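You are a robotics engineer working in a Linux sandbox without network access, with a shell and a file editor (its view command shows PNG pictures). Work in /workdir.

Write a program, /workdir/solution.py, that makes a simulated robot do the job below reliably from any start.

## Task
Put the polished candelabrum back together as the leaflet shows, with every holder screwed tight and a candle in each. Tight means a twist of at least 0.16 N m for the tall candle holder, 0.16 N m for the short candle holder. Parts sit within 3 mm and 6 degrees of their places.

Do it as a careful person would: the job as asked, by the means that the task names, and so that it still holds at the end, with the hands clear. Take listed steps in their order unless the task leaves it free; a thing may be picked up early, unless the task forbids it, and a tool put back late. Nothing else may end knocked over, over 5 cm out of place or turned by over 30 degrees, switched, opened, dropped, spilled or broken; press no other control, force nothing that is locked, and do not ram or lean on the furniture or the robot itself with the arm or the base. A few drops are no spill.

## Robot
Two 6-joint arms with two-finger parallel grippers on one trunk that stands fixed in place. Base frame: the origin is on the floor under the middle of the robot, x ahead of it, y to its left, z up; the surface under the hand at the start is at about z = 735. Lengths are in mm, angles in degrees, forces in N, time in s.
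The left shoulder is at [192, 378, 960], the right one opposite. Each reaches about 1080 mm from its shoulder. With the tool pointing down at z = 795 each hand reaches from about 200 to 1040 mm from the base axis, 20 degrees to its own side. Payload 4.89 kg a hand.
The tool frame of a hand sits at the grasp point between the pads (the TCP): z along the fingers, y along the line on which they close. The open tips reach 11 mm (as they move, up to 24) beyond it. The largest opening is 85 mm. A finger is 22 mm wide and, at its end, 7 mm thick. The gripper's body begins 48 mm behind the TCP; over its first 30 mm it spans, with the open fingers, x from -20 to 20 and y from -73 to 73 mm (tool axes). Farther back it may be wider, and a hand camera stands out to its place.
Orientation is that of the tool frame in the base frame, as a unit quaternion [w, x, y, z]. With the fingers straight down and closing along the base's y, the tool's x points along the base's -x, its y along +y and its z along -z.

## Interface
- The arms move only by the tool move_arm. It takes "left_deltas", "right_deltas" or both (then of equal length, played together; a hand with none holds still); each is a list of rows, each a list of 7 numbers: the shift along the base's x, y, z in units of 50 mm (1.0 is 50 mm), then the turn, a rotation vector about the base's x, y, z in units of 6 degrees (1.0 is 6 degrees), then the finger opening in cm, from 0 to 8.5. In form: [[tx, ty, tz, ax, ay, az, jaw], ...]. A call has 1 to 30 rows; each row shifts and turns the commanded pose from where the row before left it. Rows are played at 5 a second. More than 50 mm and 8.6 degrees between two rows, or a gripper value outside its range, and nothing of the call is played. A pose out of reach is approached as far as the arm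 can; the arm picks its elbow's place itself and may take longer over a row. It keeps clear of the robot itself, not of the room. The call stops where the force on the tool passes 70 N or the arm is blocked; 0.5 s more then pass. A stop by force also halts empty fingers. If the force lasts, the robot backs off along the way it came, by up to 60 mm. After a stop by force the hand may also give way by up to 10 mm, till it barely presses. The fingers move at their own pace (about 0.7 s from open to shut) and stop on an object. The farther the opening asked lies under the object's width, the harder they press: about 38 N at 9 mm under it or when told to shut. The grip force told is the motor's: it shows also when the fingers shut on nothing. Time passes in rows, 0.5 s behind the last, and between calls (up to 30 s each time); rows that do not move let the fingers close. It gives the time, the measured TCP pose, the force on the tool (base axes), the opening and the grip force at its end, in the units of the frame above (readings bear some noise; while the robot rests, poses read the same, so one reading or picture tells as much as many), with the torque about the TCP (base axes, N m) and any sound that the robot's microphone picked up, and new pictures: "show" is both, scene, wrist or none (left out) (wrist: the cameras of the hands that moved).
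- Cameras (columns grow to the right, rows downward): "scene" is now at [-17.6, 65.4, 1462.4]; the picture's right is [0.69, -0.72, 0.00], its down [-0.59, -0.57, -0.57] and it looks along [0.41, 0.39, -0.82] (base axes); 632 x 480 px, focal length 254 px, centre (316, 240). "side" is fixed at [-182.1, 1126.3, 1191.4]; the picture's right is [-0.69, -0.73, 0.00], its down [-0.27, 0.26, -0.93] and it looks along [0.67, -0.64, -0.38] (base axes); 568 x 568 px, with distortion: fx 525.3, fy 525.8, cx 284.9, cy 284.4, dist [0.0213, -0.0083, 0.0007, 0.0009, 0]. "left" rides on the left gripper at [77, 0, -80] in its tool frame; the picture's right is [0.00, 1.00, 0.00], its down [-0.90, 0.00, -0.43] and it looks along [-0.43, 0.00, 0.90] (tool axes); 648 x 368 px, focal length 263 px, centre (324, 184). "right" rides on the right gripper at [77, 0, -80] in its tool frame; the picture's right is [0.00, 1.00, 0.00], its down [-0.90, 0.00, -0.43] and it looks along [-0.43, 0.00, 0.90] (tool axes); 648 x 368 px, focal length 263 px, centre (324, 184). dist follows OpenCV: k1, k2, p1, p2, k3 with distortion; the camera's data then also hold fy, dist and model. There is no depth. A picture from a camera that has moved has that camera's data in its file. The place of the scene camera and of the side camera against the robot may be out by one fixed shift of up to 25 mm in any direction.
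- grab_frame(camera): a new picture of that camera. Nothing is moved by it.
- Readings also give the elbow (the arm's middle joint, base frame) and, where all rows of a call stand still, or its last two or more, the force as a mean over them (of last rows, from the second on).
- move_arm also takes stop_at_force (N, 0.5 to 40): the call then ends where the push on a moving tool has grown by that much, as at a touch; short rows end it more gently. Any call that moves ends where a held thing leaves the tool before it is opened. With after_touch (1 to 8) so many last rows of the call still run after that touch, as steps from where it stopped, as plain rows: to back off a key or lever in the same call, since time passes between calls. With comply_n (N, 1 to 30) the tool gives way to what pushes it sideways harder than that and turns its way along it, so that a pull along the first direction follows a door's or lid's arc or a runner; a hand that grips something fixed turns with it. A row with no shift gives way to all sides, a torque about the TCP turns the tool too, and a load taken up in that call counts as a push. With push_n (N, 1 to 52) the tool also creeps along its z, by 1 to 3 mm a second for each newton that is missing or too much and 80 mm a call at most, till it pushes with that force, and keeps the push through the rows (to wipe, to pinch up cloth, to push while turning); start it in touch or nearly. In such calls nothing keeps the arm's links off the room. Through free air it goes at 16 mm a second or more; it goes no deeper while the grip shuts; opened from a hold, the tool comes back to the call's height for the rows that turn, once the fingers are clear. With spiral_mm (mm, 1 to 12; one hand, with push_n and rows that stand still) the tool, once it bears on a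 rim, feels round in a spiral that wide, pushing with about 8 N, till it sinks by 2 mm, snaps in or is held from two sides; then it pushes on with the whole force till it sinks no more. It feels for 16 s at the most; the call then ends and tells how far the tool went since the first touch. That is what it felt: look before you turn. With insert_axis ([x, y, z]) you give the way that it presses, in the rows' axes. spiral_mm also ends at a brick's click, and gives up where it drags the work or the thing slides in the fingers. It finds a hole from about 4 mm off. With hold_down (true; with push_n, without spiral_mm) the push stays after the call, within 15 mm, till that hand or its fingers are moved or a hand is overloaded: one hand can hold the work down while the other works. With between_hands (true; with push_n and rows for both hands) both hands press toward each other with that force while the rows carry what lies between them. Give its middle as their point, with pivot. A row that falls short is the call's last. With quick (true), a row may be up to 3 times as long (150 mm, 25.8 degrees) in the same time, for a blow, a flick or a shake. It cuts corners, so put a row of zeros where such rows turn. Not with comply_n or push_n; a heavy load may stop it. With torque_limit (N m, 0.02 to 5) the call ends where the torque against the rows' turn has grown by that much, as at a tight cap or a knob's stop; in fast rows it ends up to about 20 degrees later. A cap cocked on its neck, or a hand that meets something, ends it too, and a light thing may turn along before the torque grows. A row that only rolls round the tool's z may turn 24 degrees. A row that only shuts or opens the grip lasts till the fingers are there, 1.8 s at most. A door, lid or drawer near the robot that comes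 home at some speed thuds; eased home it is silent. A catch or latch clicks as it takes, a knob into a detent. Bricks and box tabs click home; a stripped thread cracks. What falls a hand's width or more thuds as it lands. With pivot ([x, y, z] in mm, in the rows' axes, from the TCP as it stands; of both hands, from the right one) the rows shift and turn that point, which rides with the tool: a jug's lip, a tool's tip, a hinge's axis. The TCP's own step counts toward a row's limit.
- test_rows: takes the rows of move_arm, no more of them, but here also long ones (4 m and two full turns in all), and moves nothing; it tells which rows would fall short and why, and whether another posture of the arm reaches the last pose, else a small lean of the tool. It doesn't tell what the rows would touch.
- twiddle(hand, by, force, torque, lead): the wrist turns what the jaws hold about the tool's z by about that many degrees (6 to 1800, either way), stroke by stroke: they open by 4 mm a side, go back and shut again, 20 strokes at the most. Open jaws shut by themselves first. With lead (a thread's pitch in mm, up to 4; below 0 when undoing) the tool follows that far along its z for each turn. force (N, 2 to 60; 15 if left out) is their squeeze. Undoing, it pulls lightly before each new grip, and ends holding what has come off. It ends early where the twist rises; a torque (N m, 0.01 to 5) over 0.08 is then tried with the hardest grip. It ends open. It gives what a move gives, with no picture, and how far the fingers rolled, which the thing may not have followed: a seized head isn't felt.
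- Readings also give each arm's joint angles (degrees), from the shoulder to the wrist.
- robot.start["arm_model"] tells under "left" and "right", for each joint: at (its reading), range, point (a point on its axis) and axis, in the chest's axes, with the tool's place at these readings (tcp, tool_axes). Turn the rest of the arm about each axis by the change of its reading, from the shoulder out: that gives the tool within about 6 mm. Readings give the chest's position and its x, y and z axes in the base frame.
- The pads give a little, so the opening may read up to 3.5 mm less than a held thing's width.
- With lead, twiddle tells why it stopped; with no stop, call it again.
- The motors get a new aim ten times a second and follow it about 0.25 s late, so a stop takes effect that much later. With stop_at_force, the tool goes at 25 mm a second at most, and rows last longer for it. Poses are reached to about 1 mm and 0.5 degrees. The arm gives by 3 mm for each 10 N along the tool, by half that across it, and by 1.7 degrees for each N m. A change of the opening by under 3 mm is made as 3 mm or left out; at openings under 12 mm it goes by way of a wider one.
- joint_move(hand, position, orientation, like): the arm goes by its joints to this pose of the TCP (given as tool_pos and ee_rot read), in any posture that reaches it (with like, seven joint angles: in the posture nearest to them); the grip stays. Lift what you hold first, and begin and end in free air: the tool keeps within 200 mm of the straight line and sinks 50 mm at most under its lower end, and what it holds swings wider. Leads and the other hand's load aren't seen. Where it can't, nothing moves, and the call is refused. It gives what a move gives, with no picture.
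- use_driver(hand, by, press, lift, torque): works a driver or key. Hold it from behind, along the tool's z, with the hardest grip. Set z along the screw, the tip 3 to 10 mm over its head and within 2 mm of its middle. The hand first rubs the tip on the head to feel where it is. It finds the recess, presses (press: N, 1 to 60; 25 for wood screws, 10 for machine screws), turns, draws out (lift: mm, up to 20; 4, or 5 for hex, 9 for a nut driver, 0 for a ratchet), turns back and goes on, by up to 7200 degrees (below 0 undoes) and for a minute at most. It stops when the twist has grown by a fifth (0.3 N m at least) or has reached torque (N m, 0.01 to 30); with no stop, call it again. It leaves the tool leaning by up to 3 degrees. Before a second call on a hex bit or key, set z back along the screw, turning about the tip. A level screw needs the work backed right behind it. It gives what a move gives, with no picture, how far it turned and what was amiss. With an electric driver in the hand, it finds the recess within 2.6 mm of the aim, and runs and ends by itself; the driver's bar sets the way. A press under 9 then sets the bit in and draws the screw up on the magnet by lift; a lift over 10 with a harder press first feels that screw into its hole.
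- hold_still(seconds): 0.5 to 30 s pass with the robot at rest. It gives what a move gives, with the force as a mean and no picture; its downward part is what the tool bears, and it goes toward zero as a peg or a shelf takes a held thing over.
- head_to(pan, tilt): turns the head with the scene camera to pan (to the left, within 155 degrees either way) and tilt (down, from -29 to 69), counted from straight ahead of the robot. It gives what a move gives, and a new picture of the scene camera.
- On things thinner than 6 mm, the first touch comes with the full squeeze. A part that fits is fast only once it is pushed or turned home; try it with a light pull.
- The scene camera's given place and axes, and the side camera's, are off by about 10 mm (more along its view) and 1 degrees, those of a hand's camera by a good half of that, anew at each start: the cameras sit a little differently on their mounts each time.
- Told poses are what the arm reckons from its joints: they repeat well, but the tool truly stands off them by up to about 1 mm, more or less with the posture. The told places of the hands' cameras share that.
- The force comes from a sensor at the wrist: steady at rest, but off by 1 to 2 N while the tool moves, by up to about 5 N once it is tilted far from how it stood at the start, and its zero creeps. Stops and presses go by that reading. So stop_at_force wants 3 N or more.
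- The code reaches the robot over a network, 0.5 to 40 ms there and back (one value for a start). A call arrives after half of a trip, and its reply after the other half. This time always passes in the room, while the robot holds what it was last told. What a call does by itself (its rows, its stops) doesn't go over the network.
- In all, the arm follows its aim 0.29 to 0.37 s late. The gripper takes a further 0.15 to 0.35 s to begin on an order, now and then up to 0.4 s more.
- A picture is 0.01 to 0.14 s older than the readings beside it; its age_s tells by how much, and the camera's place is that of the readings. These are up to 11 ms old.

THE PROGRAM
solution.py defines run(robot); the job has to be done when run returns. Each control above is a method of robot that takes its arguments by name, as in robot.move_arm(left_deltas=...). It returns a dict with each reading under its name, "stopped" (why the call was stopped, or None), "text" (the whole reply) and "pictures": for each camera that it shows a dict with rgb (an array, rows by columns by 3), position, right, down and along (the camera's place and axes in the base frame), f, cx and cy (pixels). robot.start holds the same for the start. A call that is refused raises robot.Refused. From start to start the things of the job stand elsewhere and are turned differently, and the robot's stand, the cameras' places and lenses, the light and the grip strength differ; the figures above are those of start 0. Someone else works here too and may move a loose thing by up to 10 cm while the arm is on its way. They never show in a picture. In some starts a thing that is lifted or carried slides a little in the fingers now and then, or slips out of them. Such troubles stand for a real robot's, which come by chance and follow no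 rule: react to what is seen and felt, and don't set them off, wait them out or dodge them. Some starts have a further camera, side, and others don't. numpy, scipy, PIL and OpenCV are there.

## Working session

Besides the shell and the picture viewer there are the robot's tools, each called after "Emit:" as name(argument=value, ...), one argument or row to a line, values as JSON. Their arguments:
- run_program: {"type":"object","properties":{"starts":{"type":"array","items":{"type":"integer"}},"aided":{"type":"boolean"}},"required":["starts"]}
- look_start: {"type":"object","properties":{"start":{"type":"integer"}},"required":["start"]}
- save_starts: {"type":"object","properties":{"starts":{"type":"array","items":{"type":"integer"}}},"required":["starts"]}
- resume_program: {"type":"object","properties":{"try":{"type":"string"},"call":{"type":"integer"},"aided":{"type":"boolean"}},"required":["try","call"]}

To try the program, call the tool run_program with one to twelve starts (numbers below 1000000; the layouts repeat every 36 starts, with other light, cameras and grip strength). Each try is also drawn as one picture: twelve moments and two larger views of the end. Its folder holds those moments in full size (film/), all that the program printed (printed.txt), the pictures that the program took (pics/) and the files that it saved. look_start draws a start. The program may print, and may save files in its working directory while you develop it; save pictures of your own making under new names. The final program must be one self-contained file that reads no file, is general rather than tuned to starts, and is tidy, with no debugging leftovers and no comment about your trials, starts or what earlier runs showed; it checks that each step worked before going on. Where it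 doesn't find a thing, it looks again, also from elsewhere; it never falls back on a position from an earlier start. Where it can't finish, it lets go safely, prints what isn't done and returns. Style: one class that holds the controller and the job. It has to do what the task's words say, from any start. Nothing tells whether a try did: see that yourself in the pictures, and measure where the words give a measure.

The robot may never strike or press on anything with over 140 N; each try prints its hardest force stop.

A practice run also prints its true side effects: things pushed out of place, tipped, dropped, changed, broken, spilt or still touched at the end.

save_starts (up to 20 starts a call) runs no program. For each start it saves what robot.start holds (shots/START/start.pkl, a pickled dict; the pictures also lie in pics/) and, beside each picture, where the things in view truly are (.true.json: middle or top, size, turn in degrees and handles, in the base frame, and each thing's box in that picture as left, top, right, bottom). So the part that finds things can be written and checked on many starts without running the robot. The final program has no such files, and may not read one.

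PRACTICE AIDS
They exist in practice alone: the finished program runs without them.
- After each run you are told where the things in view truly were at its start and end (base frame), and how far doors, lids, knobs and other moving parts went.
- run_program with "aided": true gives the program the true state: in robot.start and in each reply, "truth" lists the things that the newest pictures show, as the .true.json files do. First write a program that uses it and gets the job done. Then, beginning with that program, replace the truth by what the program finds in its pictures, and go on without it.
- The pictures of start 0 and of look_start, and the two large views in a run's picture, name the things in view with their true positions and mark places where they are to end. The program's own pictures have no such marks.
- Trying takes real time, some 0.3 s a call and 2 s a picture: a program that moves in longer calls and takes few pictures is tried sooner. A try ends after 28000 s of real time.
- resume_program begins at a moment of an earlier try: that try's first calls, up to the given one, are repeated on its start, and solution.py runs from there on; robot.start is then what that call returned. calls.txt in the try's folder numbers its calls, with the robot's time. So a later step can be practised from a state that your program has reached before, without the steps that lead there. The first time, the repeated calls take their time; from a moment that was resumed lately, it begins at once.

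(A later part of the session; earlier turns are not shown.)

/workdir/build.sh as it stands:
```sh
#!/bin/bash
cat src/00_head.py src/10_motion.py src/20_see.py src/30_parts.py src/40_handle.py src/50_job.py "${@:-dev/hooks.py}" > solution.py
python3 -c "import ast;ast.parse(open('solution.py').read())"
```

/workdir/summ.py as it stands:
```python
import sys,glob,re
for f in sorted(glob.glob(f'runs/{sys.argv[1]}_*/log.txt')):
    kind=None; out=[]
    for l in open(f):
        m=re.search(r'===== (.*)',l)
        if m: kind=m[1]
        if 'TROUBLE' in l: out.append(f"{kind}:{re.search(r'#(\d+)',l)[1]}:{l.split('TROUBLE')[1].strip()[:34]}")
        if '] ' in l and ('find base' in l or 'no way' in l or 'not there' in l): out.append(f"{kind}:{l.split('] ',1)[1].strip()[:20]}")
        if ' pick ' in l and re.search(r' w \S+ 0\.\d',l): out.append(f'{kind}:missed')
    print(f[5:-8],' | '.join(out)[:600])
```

```bash
cd /workdir; cat v/t73_0.txt v/t73_1.txt | wc -l; cat v/t73_0.txt v/t73_1.txt | grep -v 'ok  '
```

```text
104
0 720 1 ok shortt87:l-45b6c136 68s
2 722 1 ok tall t82:l-53b4c163 99s
2 722 2 ok tall t82:r45b4c150 110s
2 722 3 ok tall t82:r45b4c148 103s
14 3002 1 ok collat25:l-30b6c144 shortt87:l30b4c137 79s
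14 3002 2 ok collat28:l-30b4c190 82s
```

```bash
cd /workdir; cat v/t73_0.txt v/t73_1.txt | wc -l; cat v/t73_0.txt v/t73_1.txt | grep -c ' ok'; ./build.sh; python3 -c "print([n%36 for n in (3002,3038,3074,3011,3012,3013,3014,3015,3016,3017,3018,3019)])"
```

```text
108
108
[14, 14, 14, 23, 24, 25, 26, 27, 28, 29, 30, 31]
```

Emit:
run_program(
  starts=[3002,3038,3074,3011,3012,3013,3014,3015,3016,3017,3018,3019],
  aided=true,
)

```text
start 3002: the program ran to its end; ended at 1803 s after 630 calls; force stops 0; side effects: none; picture: runs/048_start3002/film.png
truly, at the start (base frame, mm): fluted column middle [487.0, 320.0, 772.0], turned 20.0 degrees; round collar middle [276.0, 432.0, 748.0], turned -135.0 degrees; candelabrum branch middle [563.0, 715.0, 766.0], turned 16.0 degrees; drip pan middle [335.0, 262.0, 758.0], turned -90.0 degrees; drip pan middle [335.0, 177.0, 758.0], turned -90.0 degrees; drip pan middle [420.0, 262.0, 758.0], turned -90.0 degrees; drip pan middle [420.0, 177.0, 758.0], turned -90.0 degrees; ivory candle middle [550.0, 347.0, 793.0], turned -90.0 degrees; ivory candle middle [550.0, 287.0, 793.0], turned -90.0 degrees; ivory candle middle [550.0, 227.0, 793.0], turned -90.0 degrees; ivory candle middle [550.0, 167.0, 793.0], turned -90.0 degrees; ivory candle middle [550.0, 107.0, 793.0], turned -90.0 degrees; tall candle holder middle [660.0, 330.0, 749.0], turned -29.0 degrees; short candle holder middle [387.0, 689.0, 758.0], turned 132.0 degrees; short candle holder middle [318.0, 692.0, 758.0], turned 162.0 degrees; short candle holder middle [336.0, 818.0, 758.0], turned -29.0 degrees
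truly, at the end (base frame, mm): fluted column middle [427.0, 448.0, 802.0], turned 81.0 degrees; round collar middle [426.0, 448.0, 841.0], turned 100.0 degrees; candelabrum branch middle [426.0, 448.0, 858.0], turned 0.0 degrees; drip pan middle [426.0, 541.0, 876.0], turned -60.0 degrees; drip pan middle [426.0, 356.0, 876.0], turned -90.0 degrees; drip pan middle [518.0, 448.0, 876.0], turned -75.0 degrees; drip pan middle [334.0, 448.0, 876.0], turned -45.0 degrees; ivory candle middle [518.0, 449.0, 940.0], turned -90.0 degrees; ivory candle middle [426.0, 540.0, 940.0], turned -60.0 degrees; ivory candle middle [334.0, 447.0, 940.0], turned -45.0 degrees; ivory candle middle [426.0, 355.0, 940.0], turned -75.0 degrees; ivory candle middle [426.0, 448.0, 955.0], turned -60.0 degrees; tall candle holder middle [426.0, 448.0, 901.0], turned -22.0 degrees; short candle holder middle [426.0, 540.0, 893.0], turned -68.0 degrees; short candle holder middle [334.0, 448.0, 893.0], turned 126.0 degrees; short candle holder middle [518.0, 448.0, 893.0], turned -61.0 degrees
The candelabrum is put together.
fitted 17 troubles 0 searches 0 spirals 0 heard 0 cpu 148

start 3038: the program ran to its end; ended at 1801 s after 643 calls; force stops 0; side effects: none; picture: runs/048_start3038/film.png
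truly, at the start (base frame, mm): fluted column middle [487.0, 320.0, 772.0], turned 20.0 degrees; round collar middle [276.0, 432.0, 748.0], turned -135.0 degrees; candelabrum branch middle [563.0, 715.0, 766.0], turned 16.0 degrees; drip pan middle [335.0, 262.0, 758.0], turned -90.0 degrees; drip pan middle [335.0, 177.0, 758.0], turned -90.0 degrees; drip pan middle [420.0, 262.0, 758.0], turned -90.0 degrees; drip pan middle [420.0, 177.0, 758.0], turned -90.0 degrees; ivory candle middle [550.0, 347.0, 793.0], turned -90.0 degrees; ivory candle middle [550.0, 287.0, 793.0], turned -90.0 degrees; ivory candle middle [550.0, 227.0, 793.0], turned -90.0 degrees; ivory candle middle [550.0, 167.0, 793.0], turned -90.0 degrees; ivory candle middle [550.0, 107.0, 793.0], turned -90.0 degrees; tall candle holder middle [660.0, 330.0, 749.0], turned -29.0 degrees; short candle holder middle [387.0, 689.0, 758.0], turned 132.0 degrees; short candle holder middle [318.0, 692.0, 758.0], turned 162.0 degrees; short candle holder middle [336.0, 818.0, 758.0], turned -29.0 degrees
truly, at the end (base frame, mm): fluted column middle [425.0, 448.0, 802.0], turned 80.0 degrees; round collar middle [424.0, 447.0, 841.0], turned -21.0 degrees; candelabrum branch middle [425.0, 447.0, 858.0], turned 0.0 degrees; drip pan middle [332.0, 448.0, 876.0], turned -45.0 degrees; drip pan middle [517.0, 447.0, 876.0], turned -90.0 degrees; drip pan middle [425.0, 539.0, 876.0], turned -75.0 degrees; drip pan middle [424.0, 355.0, 876.0], turned -45.0 degrees; ivory candle middle [426.0, 540.0, 940.0], turned -90.0 degrees; ivory candle middle [333.0, 448.0, 940.0], turned -59.0 degrees; ivory candle middle [424.0, 356.0, 940.0], turned -76.0 degrees; ivory candle middle [517.0, 447.0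, 940.0], turned -60.0 degrees; ivory candle middle [424.0, 448.0, 955.0], turned -60.0 degrees; tall candle holder middle [425.0, 447.0, 901.0], turned -35.0 degrees; short candle holder middle [333.0, 448.0, 893.0], turned 124.0 degrees; short candle holder middle [424.0, 355.0, 893.0], turned 109.0 degrees; short candle holder middle [425.0, 539.0, 893.0], turned -38.0 degrees
The candelabrum is put together.
fitted 17 troubles 1 searches 1 spirals 0 heard 0 cpu 157

start 3074: the program ran to its end; ended at 1772 s after 626 calls; force stops 0; side effects: none; picture: runs/048_start3074/film.png
truly, at the start (base frame, mm): fluted column middle [487.0, 320.0, 772.0], turned 20.0 degrees; round collar middle [276.0, 432.0, 748.0], turned -135.0 degrees; candelabrum branch middle [563.0, 715.0, 766.0], turned 16.0 degrees; drip pan middle [335.0, 262.0, 758.0], turned -90.0 degrees; drip pan middle [335.0, 177.0, 758.0], turned -90.0 degrees; drip pan middle [420.0, 262.0, 758.0], turned -90.0 degrees; drip pan middle [420.0, 177.0, 758.0], turned -90.0 degrees; ivory candle middle [550.0, 347.0, 793.0], turned -90.0 degrees; ivory candle middle [550.0, 287.0, 793.0], turned -90.0 degrees; ivory candle middle [550.0, 227.0, 793.0], turned -90.0 degrees; ivory candle middle [550.0, 167.0, 793.0], turned -90.0 degrees; ivory candle middle [550.0, 107.0, 793.0], turned -90.0 degrees; tall candle holder middle [660.0, 330.0, 749.0], turned -29.0 degrees; short candle holder middle [387.0, 689.0, 758.0], turned 132.0 degrees; short candle holder middle [318.0, 692.0, 758.0], turned 162.0 degrees; short candle holder middle [336.0, 818.0, 758.0], turned -29.0 degrees
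truly, at the end (base frame, mm): fluted column middle [424.0, 449.0, 802.0], turned 81.0 degrees; round collar middle [424.0, 449.0, 841.0], turned -35.0 degrees; candelabrum branch middle [424.0, 449.0, 858.0], turned 0.0 degrees; drip pan middle [426.0, 541.0, 876.0], turned -61.0 degrees; drip pan middle [423.0, 357.0, 876.0], turned -90.0 degrees; drip pan middle [517.0, 448.0, 876.0], turned -76.0 degrees; drip pan middle [333.0, 449.0, 876.0], turned -46.0 degrees; ivory candle middle [516.0, 448.0, 940.0], turned -90.0 degrees; ivory candle middle [425.0, 540.0, 940.0], turned -60.0 degrees; ivory candle middle [332.0, 449.0, 940.0], turned -45.0 degrees; ivory candle middle [423.0, 357.0, 940.0], turned -75.0 degrees; ivory candle middle [425.0, 448.0, 955.0], turned -60.0 degrees; tall candle holder middle [424.0, 448.0, 901.0], turned -33.0 degrees; short candle holder middle [425.0, 541.0, 893.0], turned -47.0 degrees; short candle holder middle [332.0, 449.0, 893.0], turned 124.0 degrees; short candle holder middle [516.0, 448.0, 893.0], turned -44.0 degrees
The candelabrum is put together.
fitted 17 troubles 0 searches 0 spirals 1 heard 0 cpu 150

start 3011: the program ran to its end; ended at 1856 s after 602 calls; force stops 0; side effects: none; picture: runs/048_start3011/film.png
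truly, at the start (base frame, mm): fluted column middle [765.0, 70.0, 772.0], turned 135.0 degrees; round collar middle [486.0, 31.0, 745.0], turned -149.0 degrees; candelabrum branch middle [974.0, 139.0, 766.0], turned -116.0 degrees; drip pan middle [493.0, -51.0, 758.0], turned -135.0 degrees; drip pan middle [433.0, -112.0, 758.0], turned -135.0 degrees; drip pan middle [553.0, -112.0, 758.0], turned -135.0 degrees; drip pan middle [493.0, -172.0, 758.0], turned -135.0 degrees; ivory candle middle [705.0, -143.0, 793.0], turned -135.0 degrees; ivory candle middle [663.0, -186.0, 793.0], turned -135.0 degrees; ivory candle middle [620.0, -228.0, 793.0], turned -135.0 degrees; ivory candle middle [578.0, -271.0, 793.0], turned -135.0 degrees; ivory candle middle [535.0, -313.0, 793.0], turned -135.0 degrees; tall candle holder middle [779.0, -173.0, 752.0], turned -29.0 degrees; short candle holder middle [758.0, 214.0, 762.0], turned -45.0 degrees; short candle holder middle [811.0, 267.0, 762.0], turned -45.0 degrees; short candle holder middle [839.0, 326.0, 758.0], turned -26.0 degrees
truly, at the end (base frame, mm): fluted column middle [688.0, 16.0, 802.0], turned 136.0 degrees; round collar middle [688.0, 16.0, 841.0], turned -150.0 degrees; candelabrum branch middle [687.0, 17.0, 858.0], turned -135.0 degrees; drip pan middle [622.0, 82.0, 876.0], turned -134.0 degrees; drip pan middle [753.0, -48.0, 876.0], turned -135.0 degrees; drip pan middle [752.0, 82.0, 876.0], turned -135.0 degrees; drip pan middle [622.0, -48.0, 876.0], turned -135.0 degrees; ivory candle middle [752.0, 81.0, 940.0], turned -135.0 degrees; ivory candle middle [622.0, 82.0, 940.0], turned -135.0 degrees; ivory candle middle [622.0, -49.0, 940.0], turned -135.0 degrees; ivory candle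 middle [752.0, -48.0, 940.0], turned -147.0 degrees; ivory candle middle [687.0, 16.0, 955.0], turned -135.0 degrees; tall candle holder middle [687.0, 17.0, 901.0], turned 59.0 degrees; short candle holder middle [752.0, 82.0, 893.0], turned -63.0 degrees; short candle holder middle [622.0, 82.0, 893.0], turned -62.0 degrees; short candle holder middle [622.0, -49.0, 893.0], turned 96.0 degrees
The candelabrum is put together.
fitted 17 troubles 1 searches 1 spirals 0 heard 0 cpu 149

start 3012: the program ran to its end; ended at 2059 s after 690 calls; force stops 0; side effects: none; picture: runs/048_start3012/film.png
truly, at the start (base frame, mm): fluted column middle [596.0, 138.0, 764.0], turned -29.0 degrees; round collar middle [682.0, -249.0, 753.0], turned -22.0 degrees; candelabrum branch middle [917.0, 100.0, 766.0], turned 71.0 degrees; drip pan middle [457.0, -87.0, 758.0], turned -135.0 degrees; drip pan middle [397.0, -147.0, 758.0], turned -135.0 degrees; drip pan middle [518.0, -147.0, 758.0], turned -135.0 degrees; drip pan middle [457.0, -207.0, 758.0], turned -135.0 degrees; ivory candle middle [670.0, -179.0, 793.0], turned -135.0 degrees; ivory candle middle [627.0, -221.0, 793.0], turned -135.0 degrees; ivory candle middle [585.0, -264.0, 793.0], turned -135.0 degrees; ivory candle middle [542.0, -306.0, 793.0], turned -135.0 degrees; ivory candle middle [500.0, -349.0, 793.0], turned -135.0 degrees; tall candle holder middle [561.0, -90.0, 757.0], turned -122.0 degrees; short candle holder middle [723.0, 178.0, 762.0], turned -45.0 degrees; short candle holder middle [782.0, 216.0, 758.0], turned -179.0 degrees; short candle holder middle [820.0, 259.0, 758.0], turned -44.0 degrees
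truly, at the end (base frame, mm): fluted column middle [652.0, -18.0, 802.0], turned -25.0 degrees; round collar middle [652.0, -18.0, 841.0], turned -21.0 degrees; candelabrum branch middle [652.0, -18.0, 858.0], turned 46.0 degrees; drip pan middle [586.0, 46.0, 876.0], turned -134.0 degrees; drip pan middle [718.0, -82.0, 876.0], turned -134.0 degrees; drip pan middle [717.0, 48.0, 876.0], turned -134.0 degrees; drip pan middle [588.0, -83.0, 876.0], turned -134.0 degrees; ivory candle middle [717.0, 47.0, 940.0], turned -135.0 degrees; ivory candle middle [586.0, 45.0, 940.0], turned -135.0 degrees; ivory candle middle [588.0, -85.0, 940.0], turned -135.0 degrees; ivory candle middle [718.0, -82.0, 940.0], turned -135.0 degrees; ivory candle middle [652.0, -19.0, 955.0], turned -135.0 degrees; tall candle holder middle [652.0, -19.0, 901.0], turned -166.0 degrees; short candle holder middle [717.0, 47.0, 893.0], turned -71.0 degrees; short candle holder middle [588.0, -84.0, 893.0], turned 36.0 degrees; short candle holder middle [718.0, -83.0, 893.0], turned 68.0 degrees
The candelabrum is put together.
fitted 17 troubles 2 searches 1 spirals 2 heard 0 cpu 179

start 3013: the program ran to its end; ended at 1704 s after 551 calls; force stops 0; side effects: none; picture: runs/048_start3013/film.png
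truly, at the start (base frame, mm): fluted column middle [643.0, 76.0, 772.0], turned -180.0 degrees; round collar middle [832.0, -86.0, 753.0], turned -127.0 degrees; candelabrum branch middle [967.0, 84.0, 766.0], turned 92.0 degrees; drip pan middle [528.0, -87.0, 758.0], turned -135.0 degrees; drip pan middle [468.0, -147.0, 758.0], turned -135.0 degrees; drip pan middle [588.0, -147.0, 758.0], turned -135.0 degrees; drip pan middle [528.0, -207.0, 758.0], turned -135.0 degrees; ivory candle middle [740.0, -179.0, 793.0], turned -135.0 degrees; ivory candle middle [698.0, -221.0, 793.0], turned -135.0 degrees; ivory candle middle [655.0, -264.0, 793.0], turned -135.0 degrees; ivory candle middle [613.0, -306.0, 793.0], turned -135.0 degrees; ivory candle middle [571.0, -349.0, 793.0], turned -135.0 degrees; tall candle holder middle [541.0, -279.0, 757.0], turned 133.0 degrees; short candle holder middle [793.0, 178.0, 762.0], turned -45.0 degrees; short candle holder middle [846.0, 231.0, 762.0], turned -45.0 degrees; short candle holder middle [899.0, 284.0, 762.0], turned -45.0 degrees
truly, at the end (base frame, mm): fluted column middle [724.0, -19.0, 802.0], turned -178.0 degrees; round collar middle [724.0, -19.0, 841.0], turned -124.0 degrees; candelabrum branch middle [724.0, -20.0, 858.0], turned 135.0 degrees; drip pan middle [659.0, 45.0, 876.0], turned -135.0 degrees; drip pan middle [789.0, -84.0, 876.0], turned -135.0 degrees; drip pan middle [789.0, 46.0, 876.0], turned -135.0 degrees; drip pan middle [660.0, -84.0, 876.0], turned -135.0 degrees; ivory candle middle [789.0, 45.0, 940.0], turned -134.0 degrees; ivory candle middle [659.0, 45.0, 940.0], turned -135.0 degrees; ivory candle middle [659.0, -85.0, 940.0], turned -135.0 degrees; ivory candle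 middle [789.0, -84.0, 940.0], turned -135.0 degrees; ivory candle middle [724.0, -19.0, 955.0], turned -135.0 degrees; tall candle holder middle [724.0, -19.0, 901.0], turned 77.0 degrees; short candle holder middle [788.0, 45.0, 893.0], turned -70.0 degrees; short candle holder middle [658.0, 45.0, 893.0], turned -68.0 degrees; short candle holder middle [659.0, -85.0, 893.0], turned -67.0 degrees
The candelabrum is put together.
fitted 17 troubles 0 searches 0 spirals 0 heard 0 cpu 144

start 3014: the program ran to its end; ended at 1734 s after 566 calls; force stops 0; side effects: none; picture: runs/048_start3014/film.png
truly, at the start (base frame, mm): fluted column middle [321.0, 326.0, 772.0], turned 27.0 degrees; round collar middle [655.0, 356.0, 745.0], turned 9.0 degrees; candelabrum branch middle [551.0, 668.0, 766.0], turned 70.0 degrees; drip pan middle [335.0, 262.0, 758.0], turned -90.0 degrees; drip pan middle [335.0, 177.0, 758.0], turned -90.0 degrees; drip pan middle [420.0, 262.0, 758.0], turned -90.0 degrees; drip pan middle [420.0, 177.0, 758.0], turned -90.0 degrees; ivory candle middle [550.0, 347.0, 793.0], turned -90.0 degrees; ivory candle middle [550.0, 287.0, 793.0], turned -90.0 degrees; ivory candle middle [550.0, 227.0, 793.0], turned -90.0 degrees; ivory candle middle [550.0, 167.0, 793.0], turned -90.0 degrees; ivory candle middle [550.0, 107.0, 793.0], turned -90.0 degrees; tall candle holder middle [438.0, 350.0, 757.0], turned 50.0 degrees; short candle holder middle [335.0, 637.0, 762.0], turned 0.0 degrees; short candle holder middle [297.0, 576.0, 758.0], turned 179.0 degrees; short candle holder middle [305.0, 815.0, 758.0], turned 163.0 degrees
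truly, at the end (base frame, mm): fluted column middle [425.0, 447.0, 802.0], turned 27.0 degrees; round collar middle [425.0, 447.0, 841.0], turned 35.0 degrees; candelabrum branch middle [424.0, 448.0, 858.0], turned 89.0 degrees; drip pan middle [332.0, 450.0, 876.0], turned -46.0 degrees; drip pan middle [516.0, 447.0, 876.0], turned -91.0 degrees; drip pan middle [426.0, 540.0, 876.0], turned -76.0 degrees; drip pan middle [422.0, 357.0, 876.0], turned -46.0 degrees; ivory candle middle [425.0, 540.0, 940.0], turned -90.0 degrees; ivory candle middle [332.0, 450.0, 940.0], turned -60.0 degrees; ivory candle middle [423.0, 356.0, 940.0], turned -75.0 degrees; ivory candle middle [516.0, 446.0, 940.0], turned -60.0 degrees; ivory candle middle [424.0, 447.0, 955.0], turned -60.0 degrees; tall candle holder middle [424.0, 447.0, 901.0], turned 130.0 degrees; short candle holder middle [426.0, 540.0, 893.0], turned -35.0 degrees; short candle holder middle [516.0, 446.0, 893.0], turned 56.0 degrees; short candle holder middle [423.0, 356.0, 893.0], turned 149.0 degrees
The candelabrum is put together.
fitted 17 troubles 0 searches 0 spirals 0 heard 0 cpu 136

start 3015: the program ran to its end; ended at 1806 s after 622 calls; force stops 0; side effects: none; picture: runs/048_start3015/film.png
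truly, at the start (base frame, mm): fluted column middle [395.0, 279.0, 772.0], turned -62.0 degrees; round collar middle [649.0, 196.0, 745.0], turned 104.0 degrees; candelabrum branch middle [537.0, 702.0, 766.0], turned -71.0 degrees; drip pan middle [335.0, 212.0, 758.0], turned -90.0 degrees; drip pan middle [335.0, 127.0, 758.0], turned -90.0 degrees; drip pan middle [420.0, 212.0, 758.0], turned -90.0 degrees; drip pan middle [420.0, 127.0, 758.0], turned -90.0 degrees; ivory candle middle [550.0, 297.0, 793.0], turned -90.0 degrees; ivory candle middle [550.0, 237.0, 793.0], turned -90.0 degrees; ivory candle middle [550.0, 177.0, 793.0], turned -90.0 degrees; ivory candle middle [550.0, 117.0, 793.0], turned -90.0 degrees; ivory candle middle [550.0, 57.0, 793.0], turned -90.0 degrees; tall candle holder middle [660.0, 422.0, 749.0], turned -172.0 degrees; short candle holder middle [307.0, 524.0, 758.0], turned 167.0 degrees; short candle holder middle [272.0, 651.0, 754.0], turned -143.0 degrees; short candle holder middle [335.0, 737.0, 762.0], turned 0.0 degrees
truly, at the end (base frame, mm): fluted column middle [427.0, 399.0, 802.0], turned -63.0 degrees; round collar middle [426.0, 399.0, 841.0], turned 118.0 degrees; candelabrum branch middle [426.0, 399.0, 858.0], turned -91.0 degrees; drip pan middle [335.0, 400.0, 876.0], turned -92.0 degrees; drip pan middle [519.0, 397.0, 876.0], turned -92.0 degrees; drip pan middle [429.0, 491.0, 876.0], turned -77.0 degrees; drip pan middle [423.0, 308.0, 876.0], turned -47.0 degrees; ivory candle middle [429.0, 491.0, 940.0], turned -90.0 degrees; ivory candle middle [335.0, 401.0, 940.0], turned -60.0 degrees; ivory candle middle [425.0, 307.0, 940.0], turned -90.0 degrees; ivory candle middle [519.0, 396.0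, 940.0], turned -75.0 degrees; ivory candle middle [426.0, 399.0, 955.0], turned -59.0 degrees; tall candle holder middle [426.0, 398.0, 901.0], turned -4.0 degrees; short candle holder middle [518.0, 396.0, 893.0], turned 122.0 degrees; short candle holder middle [334.0, 401.0, 893.0], turned -172.0 degrees; short candle holder middle [424.0, 307.0, 893.0], turned -26.0 degrees
The candelabrum is put together.
fitted 17 troubles 2 searches 2 spirals 0 heard 0 cpu 146

start 3016: the program ran to its end; ended at 1916 s after 652 calls; force stops 0; side effects: none; picture: runs/048_start3016/film.png
truly, at the start (base frame, mm): fluted column middle [689.0, 172.0, 772.0], turned -158.0 degrees; round collar middle [588.0, 128.0, 748.0], turned -144.0 degrees; candelabrum branch middle [952.0, 132.0, 766.0], turned 77.0 degrees; drip pan middle [493.0, -52.0, 758.0], turned -135.0 degrees; drip pan middle [433.0, -112.0, 758.0], turned -135.0 degrees; drip pan middle [553.0, -112.0, 758.0], turned -135.0 degrees; drip pan middle [493.0, -172.0, 758.0], turned -135.0 degrees; ivory candle middle [705.0, -144.0, 793.0], turned -135.0 degrees; ivory candle middle [663.0, -186.0, 793.0], turned -135.0 degrees; ivory candle middle [620.0, -228.0, 793.0], turned -135.0 degrees; ivory candle middle [578.0, -271.0, 793.0], turned -135.0 degrees; ivory candle middle [535.0, -313.0, 793.0], turned -135.0 degrees; tall candle holder middle [644.0, -95.0, 757.0], turned -4.0 degrees; short candle holder middle [736.0, 246.0, 758.0], turned 63.0 degrees; short candle holder middle [792.0, 261.0, 758.0], turned 177.0 degrees; short candle holder middle [824.0, 310.0, 758.0], turned -130.0 degrees
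truly, at the end (base frame, mm): fluted column middle [689.0, 17.0, 802.0], turned -158.0 degrees; round collar middle [688.0, 17.0, 841.0], turned 166.0 degrees; candelabrum branch middle [689.0, 17.0, 858.0], turned 136.0 degrees; drip pan middle [622.0, 80.0, 876.0], turned -135.0 degrees; drip pan middle [755.0, -47.0, 876.0], turned -135.0 degrees; drip pan middle [753.0, 84.0, 876.0], turned -134.0 degrees; drip pan middle [626.0, -49.0, 876.0], turned -135.0 degrees; ivory candle middle [753.0, 83.0, 940.0], turned -135.0 degrees; ivory candle middle [622.0, 80.0, 940.0], turned -135.0 degrees; ivory candle middle [625.0, -50.0, 940.0], turned -135.0 degrees; ivory candle middle [755.0, -47.0, 940.0], turned -135.0 degrees; ivory candle middle [688.0, 16.0, 955.0], turned -135.0 degrees; tall candle holder middle [688.0, 17.0, 901.0], turned 91.0 degrees; short candle holder middle [752.0, 83.0, 893.0], turned 141.0 degrees; short candle holder middle [622.0, 80.0, 893.0], turned 67.0 degrees; short candle holder middle [625.0, -50.0, 893.0], turned 37.0 degrees
The candelabrum is put together.
fitted 17 troubles 0 searches 0 spirals 0 heard 0 cpu 152

start 3017: the program ran to its end; ended at 2388 s after 841 calls; force stops 0; side effects: none; picture: runs/048_start3017/film.png
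truly, at the start (base frame, mm): fluted column middle [645.0, -90.0, 772.0], turned 137.0 degrees; round collar middle [836.0, -180.0, 750.0], turned 36.0 degrees; candelabrum branch middle [1004.0, 46.0, 766.0], turned -43.0 degrees; drip pan middle [528.0, -87.0, 758.0], turned -135.0 degrees; drip pan middle [468.0, -147.0, 758.0], turned -135.0 degrees; drip pan middle [588.0, -147.0, 758.0], turned -135.0 degrees; drip pan middle [528.0, -207.0, 758.0], turned -135.0 degrees; ivory candle middle [740.0, -179.0, 793.0], turned -135.0 degrees; ivory candle middle [698.0, -221.0, 793.0], turned -135.0 degrees; ivory candle middle [656.0, -263.0, 793.0], turned -135.0 degrees; ivory candle middle [613.0, -306.0, 793.0], turned -135.0 degrees; ivory candle middle [571.0, -348.0, 793.0], turned -135.0 degrees; tall candle holder middle [784.0, -240.0, 752.0], turned -50.0 degrees; short candle holder middle [887.0, 144.0, 758.0], turned 131.0 degrees; short candle holder middle [896.0, 282.0, 758.0], turned -81.0 degrees; short candle holder middle [924.0, 192.0, 758.0], turned -17.0 degrees
truly, at the end (base frame, mm): fluted column middle [722.0, -18.0, 802.0], turned 137.0 degrees; round collar middle [723.0, -18.0, 841.0], turned 22.0 degrees; candelabrum branch middle [722.0, -18.0, 858.0], turned -45.0 degrees; drip pan middle [657.0, 47.0, 876.0], turned -135.0 degrees; drip pan middle [787.0, -83.0, 876.0], turned -135.0 degrees; drip pan middle [787.0, 47.0, 876.0], turned -135.0 degrees; drip pan middle [658.0, -83.0, 876.0], turned -135.0 degrees; ivory candle middle [787.0, 46.0, 940.0], turned -135.0 degrees; ivory candle middle [656.0, 47.0, 940.0], turned -135.0 degrees; ivory candle middle [657.0, -84.0, 940.0], turned -134.0 degrees; ivory candle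 middle [788.0, -83.0, 940.0], turned -134.0 degrees; ivory candle middle [723.0, -18.0, 955.0], turned -135.0 degrees; tall candle holder middle [723.0, -18.0, 901.0], turned 87.0 degrees; short candle holder middle [657.0, -84.0, 893.0], turned 51.0 degrees; short candle holder middle [657.0, 46.0, 893.0], turned 67.0 degrees; short candle holder middle [788.0, -83.0, 893.0], turned 41.0 degrees
The candelabrum is put together.
fitted 17 troubles 2 searches 6 spirals 1 heard 0 cpu 213

start 3018: the program ran to its end; ended at 1896 s after 638 calls; force stops 0; side effects: none; picture: runs/048_start3018/film.png
truly, at the start (base frame, mm): fluted column middle [614.0, 191.0, 772.0], turned -151.0 degrees; round collar middle [664.0, 279.0, 746.0], turned -1.0 degrees; candelabrum branch middle [912.0, 216.0, 766.0], turned -36.0 degrees; drip pan middle [493.0, 19.0, 758.0], turned -135.0 degrees; drip pan middle [433.0, -41.0, 758.0], turned -135.0 degrees; drip pan middle [553.0, -41.0, 758.0], turned -135.0 degrees; drip pan middle [493.0, -101.0, 758.0], turned -135.0 degrees; ivory candle middle [705.0, -73.0, 793.0], turned -135.0 degrees; ivory candle middle [663.0, -115.0, 793.0], turned -135.0 degrees; ivory candle middle [620.0, -158.0, 793.0], turned -135.0 degrees; ivory candle middle [578.0, -200.0, 793.0], turned -135.0 degrees; ivory candle middle [535.0, -243.0, 793.0], turned -135.0 degrees; tall candle holder middle [881.0, -106.0, 749.0], turned -46.0 degrees; short candle holder middle [746.0, 318.0, 758.0], turned 137.0 degrees; short candle holder middle [789.0, 356.0, 758.0], turned 48.0 degrees; short candle holder middle [864.0, 390.0, 762.0], turned -45.0 degrees
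truly, at the end (base frame, mm): fluted column middle [688.0, 88.0, 802.0], turned -151.0 degrees; round collar middle [688.0, 87.0, 841.0], turned -2.0 degrees; candelabrum branch middle [688.0, 87.0, 858.0], turned -45.0 degrees; drip pan middle [623.0, 153.0, 876.0], turned -135.0 degrees; drip pan middle [752.0, 23.0, 876.0], turned -135.0 degrees; drip pan middle [752.0, 151.0, 876.0], turned -136.0 degrees; drip pan middle [622.0, 23.0, 876.0], turned -135.0 degrees; ivory candle middle [752.0, 152.0, 940.0], turned -135.0 degrees; ivory candle middle [623.0, 153.0, 940.0], turned -135.0 degrees; ivory candle middle [622.0, 22.0, 940.0], turned -135.0 degrees; ivory candle middle [752.0, 22.0, 940.0], turned -135.0 degrees; ivory candle middle [686.0, 87.0, 955.0], turned -135.0 degrees; tall candle holder middle [687.0, 87.0, 901.0], turned 93.0 degrees; short candle holder middle [623.0, 153.0, 893.0], turned 30.0 degrees; short candle holder middle [622.0, 23.0, 893.0], turned 68.0 degrees; short candle holder middle [753.0, 152.0, 893.0], turned -89.0 degrees
The candelabrum is put together.
fitted 17 troubles 1 searches 1 spirals 2 heard 0 cpu 163

start 3019: the program ran to its end; ended at 1694 s after 572 calls; force stops 0; side effects: none; picture: runs/048_start3019/film.png
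truly, at the start (base frame, mm): fluted column middle [440.0, 364.0, 772.0], turned 156.0 degrees; round collar middle [439.0, 217.0, 753.0], turned 52.0 degrees; candelabrum branch middle [530.0, 762.0, 766.0], turned 88.0 degrees; drip pan middle [285.0, 312.0, 758.0], turned -90.0 degrees; drip pan middle [285.0, 227.0, 758.0], turned -90.0 degrees; drip pan middle [370.0, 312.0, 758.0], turned -90.0 degrees; drip pan middle [370.0, 227.0, 758.0], turned -90.0 degrees; ivory candle middle [500.0, 397.0, 793.0], turned -90.0 degrees; ivory candle middle [500.0, 337.0, 793.0], turned -90.0 degrees; ivory candle middle [500.0, 277.0, 793.0], turned -90.0 degrees; ivory candle middle [500.0, 217.0, 793.0], turned -90.0 degrees; ivory candle middle [500.0, 157.0, 793.0], turned -90.0 degrees; tall candle holder middle [547.0, 201.0, 756.0], turned 63.0 degrees; short candle holder middle [258.0, 694.0, 758.0], turned 118.0 degrees; short candle holder middle [285.0, 762.0, 762.0], turned 0.0 degrees; short candle holder middle [327.0, 816.0, 758.0], turned 179.0 degrees
truly, at the end (base frame, mm): fluted column middle [376.0, 499.0, 802.0], turned -141.0 degrees; round collar middle [377.0, 498.0, 841.0], turned -157.0 degrees; candelabrum branch middle [377.0, 499.0, 858.0], turned 89.0 degrees; drip pan middle [379.0, 591.0, 876.0], turned -70.0 degrees; drip pan middle [376.0, 407.0, 876.0], turned -90.0 degrees; drip pan middle [470.0, 498.0, 876.0], turned -75.0 degrees; drip pan middle [286.0, 500.0, 876.0], turned -30.0 degrees; ivory candle middle [468.0, 498.0, 940.0], turned -90.0 degrees; ivory candle middle [377.0, 591.0, 940.0], turned -55.0 degrees; ivory candle middle [285.0, 500.0, 940.0], turned -45.0 degrees; ivory candle middle [376.0, 407.0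, 940.0], turned -60.0 degrees; ivory candle middle [377.0, 498.0, 955.0], turned -45.0 degrees; tall candle holder middle [376.0, 498.0, 901.0], turned -75.0 degrees; short candle holder middle [285.0, 500.0, 893.0], turned 18.0 degrees; short candle holder middle [469.0, 498.0, 893.0], turned -28.0 degrees; short candle holder middle [378.0, 591.0, 893.0], turned 107.0 degrees
The candelabrum is put together.
fitted 17 troubles 0 searches 0 spirals 0 heard 0 cpu 136
```

```bash
cd /workdir; python3 summ.py 048; grep -h STOPPED runs/048_*/log.txt | cut -c1-120; grep -nE "=====|TROUBLE|search|None|pick|set down|STOPPED|HEARD" runs/048_start3017/log.txt | cut -c1-170 | sed -n 1,75p
```

```text
048_start3002 
048_start3011 tall holder None:148:the tall holder slipped out or got
048_start3012 column None:69:the column did not go onto its pla | tall holder None:missed | tall holder None:198:the tall holder was not caught
048_start3013 
048_start3014 
048_start3015 tall holder None:150:the tall holder slipped out or got | tall holder None:200:the left hand was stopped on its w
048_start3016 
048_start3017 collar None:79:the collar slipped out or got caug | collar None:247:no collar is to be found
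048_start3018 tall holder None:missed | tall holder None:177:the tall holder was not caught
048_start3019 
048_start3038 short holder 2:412:the left hand fell short
048_start3074 
STOPPED #148 stopped in row 5 (left hand): the held thing left the tool; the commanded pose is now the measured one
STOPPED #150 stopped in row 5 (left hand): the held thing left the tool; the commanded pose is now the measured one
STOPPED #200 stopped in row 6 (left hand): the held thing left the tool; the commanded pose is now the measured one
STOPPED #79 stopped in row 5 (right hand): the held thing left the tool; the commanded pose is now the measured one
8:[94 #46 p20] ===== column None
13:[140 #60 p25] pick column right [15. 30.] bite 12.0 open 58.0 cost 24 w 41.6 30.3 [ 0.   0.1 -0.5]
18:[156 #68 p27] ===== collar None
22:[174 #78 p30] pick collar right [ -0. -15.] bite 6.0 open 52.3 cost 38 w 31.7 28.9 [-0.1 -0.5  1. ]
23:STOPPED #79 stopped in row 5 (right hand): the held thing left the tool; the commanded pose is now the measured one
24:[175 #79 p30] TROUBLE the collar slipped out or got caught
25:    persist>fit>choose>shift>pick
26:[175 #79 p30] ===== collar None
27:[178 #81 p30] search 1 ['collar']
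30:[225 #101 p39] search 2 ['collar']
38:[312 #138 p56] search 3 ['collar']
45:[397 #175 p73] search 4 ['collar']
53:[478 #211 p90] search 5 ['collar']
60:[557 #247 p107] TROUBLE no collar is to be found
62:[557 #247 p107] ===== collar None
63:[557 #247 p107] search 6 ['collar']
68:[616 #273 p117] pick collar right [-73. -15.] bite 6.0 open 52.3 cost 39 w 34.7 29.5 [-0.  -0.2  0.1]
69:[628 #278 p117] set down collar 0 [   2. -358.  753.] [300.  31.] dz -1.4
74:[661 #294 p122] pick collar right [-15.   0.] bite 8.5 open 52.3 cost 8 w 33.3 26.1 [ 0.2 -0.3 -0.1]
80:[678 #304 p124] ===== branch None
84:[707 #315 p127] pick short holder left [201.   0.] bite 12.0 open 48.5 cost 22 w 30.7 26.8 [ 0.3  0.  -0.5]
85:[719 #320 p127] set down short holder 87 [   1. -359.  758.] [180.   0.] dz -2.9
90:[758 #337 p132] pick branch left [362.  30.] bite 12.0 open 46.0 cost 37 w 28.0 29.9 [0.4 0.2 0.1]
95:[771 #345 p134] ===== tall holder None
99:[801 #356 p137] pick tall holder right [489.   0.] bite 12.0 open 48.5 cost 8 w 30.7 27.2 [-0.  -0.3 -0.4]
100:[816 #362 p137] set down tall holder 82 [  31. -224.  757.] [300.   0.] dz -2.4
104:[844 #374 p140] pick tall holder right [303.  30.] bite 8.5 open 48.5 cost 65 w 30.1 28.1 [0.6 0.  0.3]
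105:[858 #380 p140] set down tall holder 0 [  31. -224.  769.] [150. -52.] dz -2.7
110:[893 #396 p145] pick tall holder right [-30.   0.] bite 12.0 open 48.5 cost 0 w 29.6 26.4 [-0.1  0.3  0.4]
115:[969 #405 p146]   twiddle None 900.0 dz -1.0 44.5
119:[1021 #410 p146] ===== pan 0
124:[1062 #425 p151] pick pan left [30.  0.] bite 12.0 open 67.7 cost 1 w 48.0 29.4 [ 0.5  0.3 -0.2]
129:[1077 #433 p153] ===== pan 1
134:[1115 #448 p158] pick pan right [0. 0.] bite 12.0 open 67.7 cost 0 w 48.0 29.5 [ 0.   0.1 -0.8]
139:[1127 #456 p160] ===== pan 2
144:[1156 #470 p165] pick pan right [-15.   0.] bite 12.0 open 67.7 cost 0 w 49.6 28.0 [-0.2 -0.1  0.2]
149:[1168 #478 p167] ===== pan 3
154:[1199 #492 p172] pick pan right [0. 0.] bite 12.0 open 67.7 cost 0 w 48.0 29.1 [ 0.2  0.3 -0.2]
159:[1212 #500 p174] ===== short holder 0
163:[1245 #512 p177] pick short holder left [361.  30.] bite 8.5 open 48.5 cost 33 w 30.1 25.3 [-0.2  0.1  0.3]
164:[1257 #517 p177] set down short holder 0 [ -14. -359.  762.] [ 90. -57.] dz -1.8
169:[1299 #535 p182] pick short holder right [-15.   0.] bite 8.5 open 48.5 cost 8 w 30.4 26.7 [-0.1  0.  -0.4]
174:[1379 #544 p183]   twiddle None 920.0 dz -1.5 45.1
178:[1432 #549 p183] ===== short holder 1
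182:[1465 #560 p186] pick short holder left [279.  30.] bite 8.5 open 48.5 cost 35 w 30.4 28.2 [ 0.4 -0.5  0.1]
183:[1483 #567 p186] set down short holder 0 [ -14. -359.  762.] [ 90. -57.] dz -2.4
188:[1523 #585 p191] pick short holder right [-15.   0.] bite 8.5 open 48.5 cost 8 w 30.1 26.8 [-0.  -0.3 -0.1]
193:[1601 #594 p192]   twiddle None 910.0 dz -1.3 44.5
197:[1652 #599 p192] ===== short holder 2
201:[1679 #610 p195] pick short holder left [313.   0.] bite 12.0 open 48.5 cost 24 w 30.4 26.3 [-0.2 -0.5  0.3]
202:[1696 #616 p195] set down short holder 87 [ -14. -359.  758.] [300.   0.] dz -2.3
206:[1734 #630 p198] pick short holder right [480.  30.] bite 8.5 open 48.5 cost 67 w 29.6 27.4 [-0.2 -0.4  0.2]
207:[1745 #635 p198] set down short holder 0 [ -14. -359.  762.] [ 90. -57.] dz -2.4
212:[1774 #651 p203] pick short holder right [-15.   0.] bite 8.5 open 48.5 cost 8 w 30.4 28.6 [ 0.4 -0.2  0.4]
220:[1866 #665 p204]   twiddle None 920.0 dz -2.6 45.1
224:[1919 #670 p204] ===== short holder 3
228:[1951 #681 p207] pick short holder left [343.  30.] bite 8.5 open 48.5 cost 34 w 30.4 27.7 [ 0.2  0.4 -1.2]
229:[1966 #687 p207] set down short holder 0 [ -14. -359.  762.] [ 90. -57.] dz -2.0
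234:[2006 #705 p212] pick short holder right [-15.   0.] bite 8.5 open 48.5 cost 8 w 30.1 27.7 [-0.1  0.   0.3]
239:[2083 #714 p213]   twiddle None 930.0 dz -1.4 44.5
243:[2135 #719 p213] ===== candle 0
248:[2170 #734 p218] pick candle left [30. 15.] bite 12.0 open 38.9 cost 13 w 20.3 27.1 [ 0.2  0.4 -0.6]
253:[2184 #742 p220] ===== candle 1
258:[2219 #757 p225] pick candle right [0. 0.] bite 12.0 open 38.9 cost 1 w 20.8 27.1 [ 0.4 -0.3  0.5]
263:[2233 #765 p227] ===== candle 2
268:[2260 #779 p232] pick candle right [0. 0.] bite 12.0 open 38.9 cost 1 w 20.8 27.0 [ 0.1  0.2 -0.3]
273:[2273 #787 p234] ===== candle 3
278:[2300 #801 p239] pick candle right [0. 0.] bite 12.0 open 38.9 cost 1 w 20.8 27.2 [-0.4  0.4 -0.2]
283:[2314 #809 p241] ===== candle None
288:[2344 #823 p246] pick candle right [-30.   0.] bite 12.0 open 38.9 cost 0 w 20.3 26.0 [ 0.8 -0.2  0.6]
```

```bash
cd /workdir; grep -B14 -A3 "TROUBLE" runs/048_start3012/log.txt | cut -c1-170; echo; grep -B14 "did not go" runs/047_start3004/log.txt | cut -c1-170; python3 st.py 047 048
```

```text
[24 #14 p6] mount [ 2.78 -3.24 11.32  0.1   0.28  1.31] pairs 9 n 378 res 0.16
[47 #25 p11] mount [ 0.35 -1.14 -2.98 -0.59 -0.02  0.37] pairs 8 n 230 res 0.17
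[75 #40 p18] mount [ 3.18 -3.6  11.31  0.04  0.21  1.34] pairs 16 n 558 res 0.17
[75 #40 p18] mount [ 0.11 -1.76 -2.11 -0.7   0.    0.25] pairs 23 n 637 res 0.19
[91 #45 p20] stock missing [] base [-23   1 814] t0 9039 | candle [ 100 -221  793] t0 795 | candle [ 100 -341  793] t0 775 | candle [ 101 -101  793] t0 749 | candle [ 100
[91 #45 p20] ===== column None
[121 #50 p22] inspect column [-175.   72.  764.] t 0 y 45 d [-0.5  0.   0. ] g 274 581 m 0.32 err [-0.8  1.4  0. ] t0
[134 #54 p24] locate left [ 0.3 -0.5  0. ] 0.0 0.82
[138 #57 p25]   still column 0.72 0.72
[138 #57 p25] exact column [-174.   72.  772.] t 0 y 45 d [ 0.7 -0.6  7.5] g 0 0 m 0.0 err [-0.1  0.8  7.5] t0
[143 #60 p25] pick column left [300.  30.] bite 12.0 open 58.0 cost 24 w 40.9 23.4 [0.3 0.2 0.6]
[152 #65 p26] hover left [300.  30.] foot [20.8 -0.  46.6] snap [ 3.1  4.7 -0. ] 0.11 err [ 1.6 -1.3  7.3] t12
[153 #66 p26]   touch True left [119.    0.3  -0.8] [1.4, -1.1, 1.6] 40.1
[156 #68 p26]   touch True left [119.2  -0.1  -0.9] [2.4, -1.3, 2.0] 40.1
[157 #69 p26] TROUBLE the column did not go onto its place
    persist>fit
[157 #69 p26] ===== column None
[166 #72 p26] set down column 0 [   6. -354.  772.] [300.  30.] dz 8.0
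--
[360 #161 p49]   touch True left [-0.6 -0.2 -0.2] [0.7, -1.0, -1.3] 27.9
[363 #163 p49] placed branch [-23.   1. 859.] t 0 y 90 d [0. 0. 0.] g 0 0 m 0.0 no truth
[363 #164 p50]   sits branch 0.31
[363 #164 p50] ===== tall holder None
[377 #169 p52] inspect tall holder [  -0. -360.  757.] t 82 y 104 d [-1.1  0.5  0. ] g 729 729 m 0.78 err [-2.2  0.6  0.6] t83
[388 #172 p53]   still tall holder 0.71 0.71
[388 #172 p53] exact tall holder [  -0. -360.  757.] t 82 y 104 d [0. 0. 0.] g 729 729 m 0.78 err [-2.2  0.6  0.6] t83
[393 #175 p53] pick tall holder right [ 59. -45.] bite 8.5 open 48.5 cost 46 w 29.6 21.0 [-0.1 -0.4 -0.8]
[406 #180 p53] set down tall holder 0 [121. 136. 769.] [60. 37.] dz -3.0
[416 #186 p55] inspect tall holder [121. 134. 769.] t 0 y 45 d [-1.  -0.9  0. ] g 905 1096 m 0.81 err [-1.3  0.3  0. ] t0
[429 #190 p57] locate right [-2.1  0.9  0. ] 0.2 0.6
[433 #193 p58]   still tall holder 0.9 0.88
[433 #193 p58] exact tall holder [121. 134. 769.] t 0 y 45 d [-0.1  0.1  0. ] g 0 0 m 0.0 err [-1.4  0.4  0. ] t0
[438 #196 p58] pick tall holder right [-45.   0.] bite 12.0 open 48.5 cost 1 w 19.6 0.0 [-0.7 -0.1  0. ]
[442 #198 p58] TROUBLE the tall holder was not caught
    persist>fit
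[442 #198 p58] ===== tall holder None
[451 #202 p60] inspect None tall holder [121. 134. 769.]

[1500 #477 p134] pick short holder left [288.   0.] bite 12.0 open 48.5 cost 1 w 29.5 21.1 [-0.2  0.2  0.1]
[1516 #483 p134] set down short holder 87 [ -14. -359.  758.] [300.   0.] dz -2.5
[1536 #491 p136] inspect short holder [ -15. -361.  758.] t 87 y -16 d [-1.6 -0.9  0. ] g 648 644 m 0.74 err [-1.6 -0.6  0.9] t87
[1549 #494 p137]   still short holder 0.6 0.58
[1549 #494 p137] exact short holder [ -15. -361.  758.] t 87 y -16 d [0. 0. 0.] g 648 644 m 0.74 err [-1.6 -0.6  0.9] t87
[1554 #497 p137] pick short holder right [479.  30.] bite 8.5 open 48.5 cost 58 w 29.5 21.8 [ 0.2 -0.7 -0. ]
[1565 #502 p137] set down short holder 0 [   1. -359.  762.] [ 90. -57.] dz -1.4
[1575 #508 p139] inspect short holder [   0. -359.  762.] t 0 y 45 d [-0.2  0.2  0. ] g 819 1009 m 0.82 err [-0.5  0.9  0. ] t0
[1591 #513 p141] locate left [-0.5 -1.5  0. ] 0.0 0.59
[1596 #516 p142]   still short holder 0.84 0.84
[1596 #516 p142] exact short holder [   1. -360.  762.] t 0 y 45 d [ 0.2 -0.8  0. ] g 0 0 m 0.0 err [-0.3  0.1  0. ] t0
[1601 #519 p142] pick short holder left [0. 0.] bite 8.5 open 48.5 cost 9 w 29.5 20.9 [-0.4  0.1 -0.1]
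[1609 #523 p143] hover left [0. 0.] foot [-0.4 -0.  42.1] snap [ 5.5  2.9 -0. ] 0.06 err [ 0.3 -0.5 15. ] t4
[1610 #524 p143]   touch True left [23.9  0.2  0.3] [1.7, -1.1, 2.4] 30.0
[1612 #525 p143] TROUBLE the short holder did not go onto its place
roll 118 [1341.0, 1346.0, 1363.5, 1388.3, 1447.0] twist [0.16, 0.2, 0.26, 0.37, 0.47]
locate [0.38, 0.46, 0.58, 0.81, 0.85]
pull [[-1.5, 3.4, 5.7, 8.5, 12.6], [-2.0, 2.7, 3.4, 5.34, 12.4], [-0.2, 0.0, 0.0, 3.52, 4.8]]
column sits [0.29, 0.32, 0.43, 0.66, 0.75] left [-0.8, -0.76, -0.1, 0.38, 1.8]
collar sits [0.23, 0.24, 0.33, 0.46, 0.57] left [-1.5, -1.38, -0.2, 0.19, 1.8]
branch sits [0.2, 0.25, 0.31, 0.36, 0.38] left [-0.8, -0.8, -0.5, 1.51, 3.2]
pan sits [0.4, 0.52, 0.7, 0.83, 0.86] left [-5.9, -1.2, -0.4, 0.0, 3.5]
candle sits [0.99, 1.0, 1.0, 1.0, 1.0] left [-0.9, -0.6, -0.2, 0.1, 2.9]
candle2 sits [0.0, 0.0, 1.0, 1.0, 1.0] left [0.0, 0.0, 0.0, 0.0, 0.0]
still [0.01, 0.37, 0.73, 0.91, 0.95] [-0.06, 0.0, 0.0, 0.04, 0.15]
```

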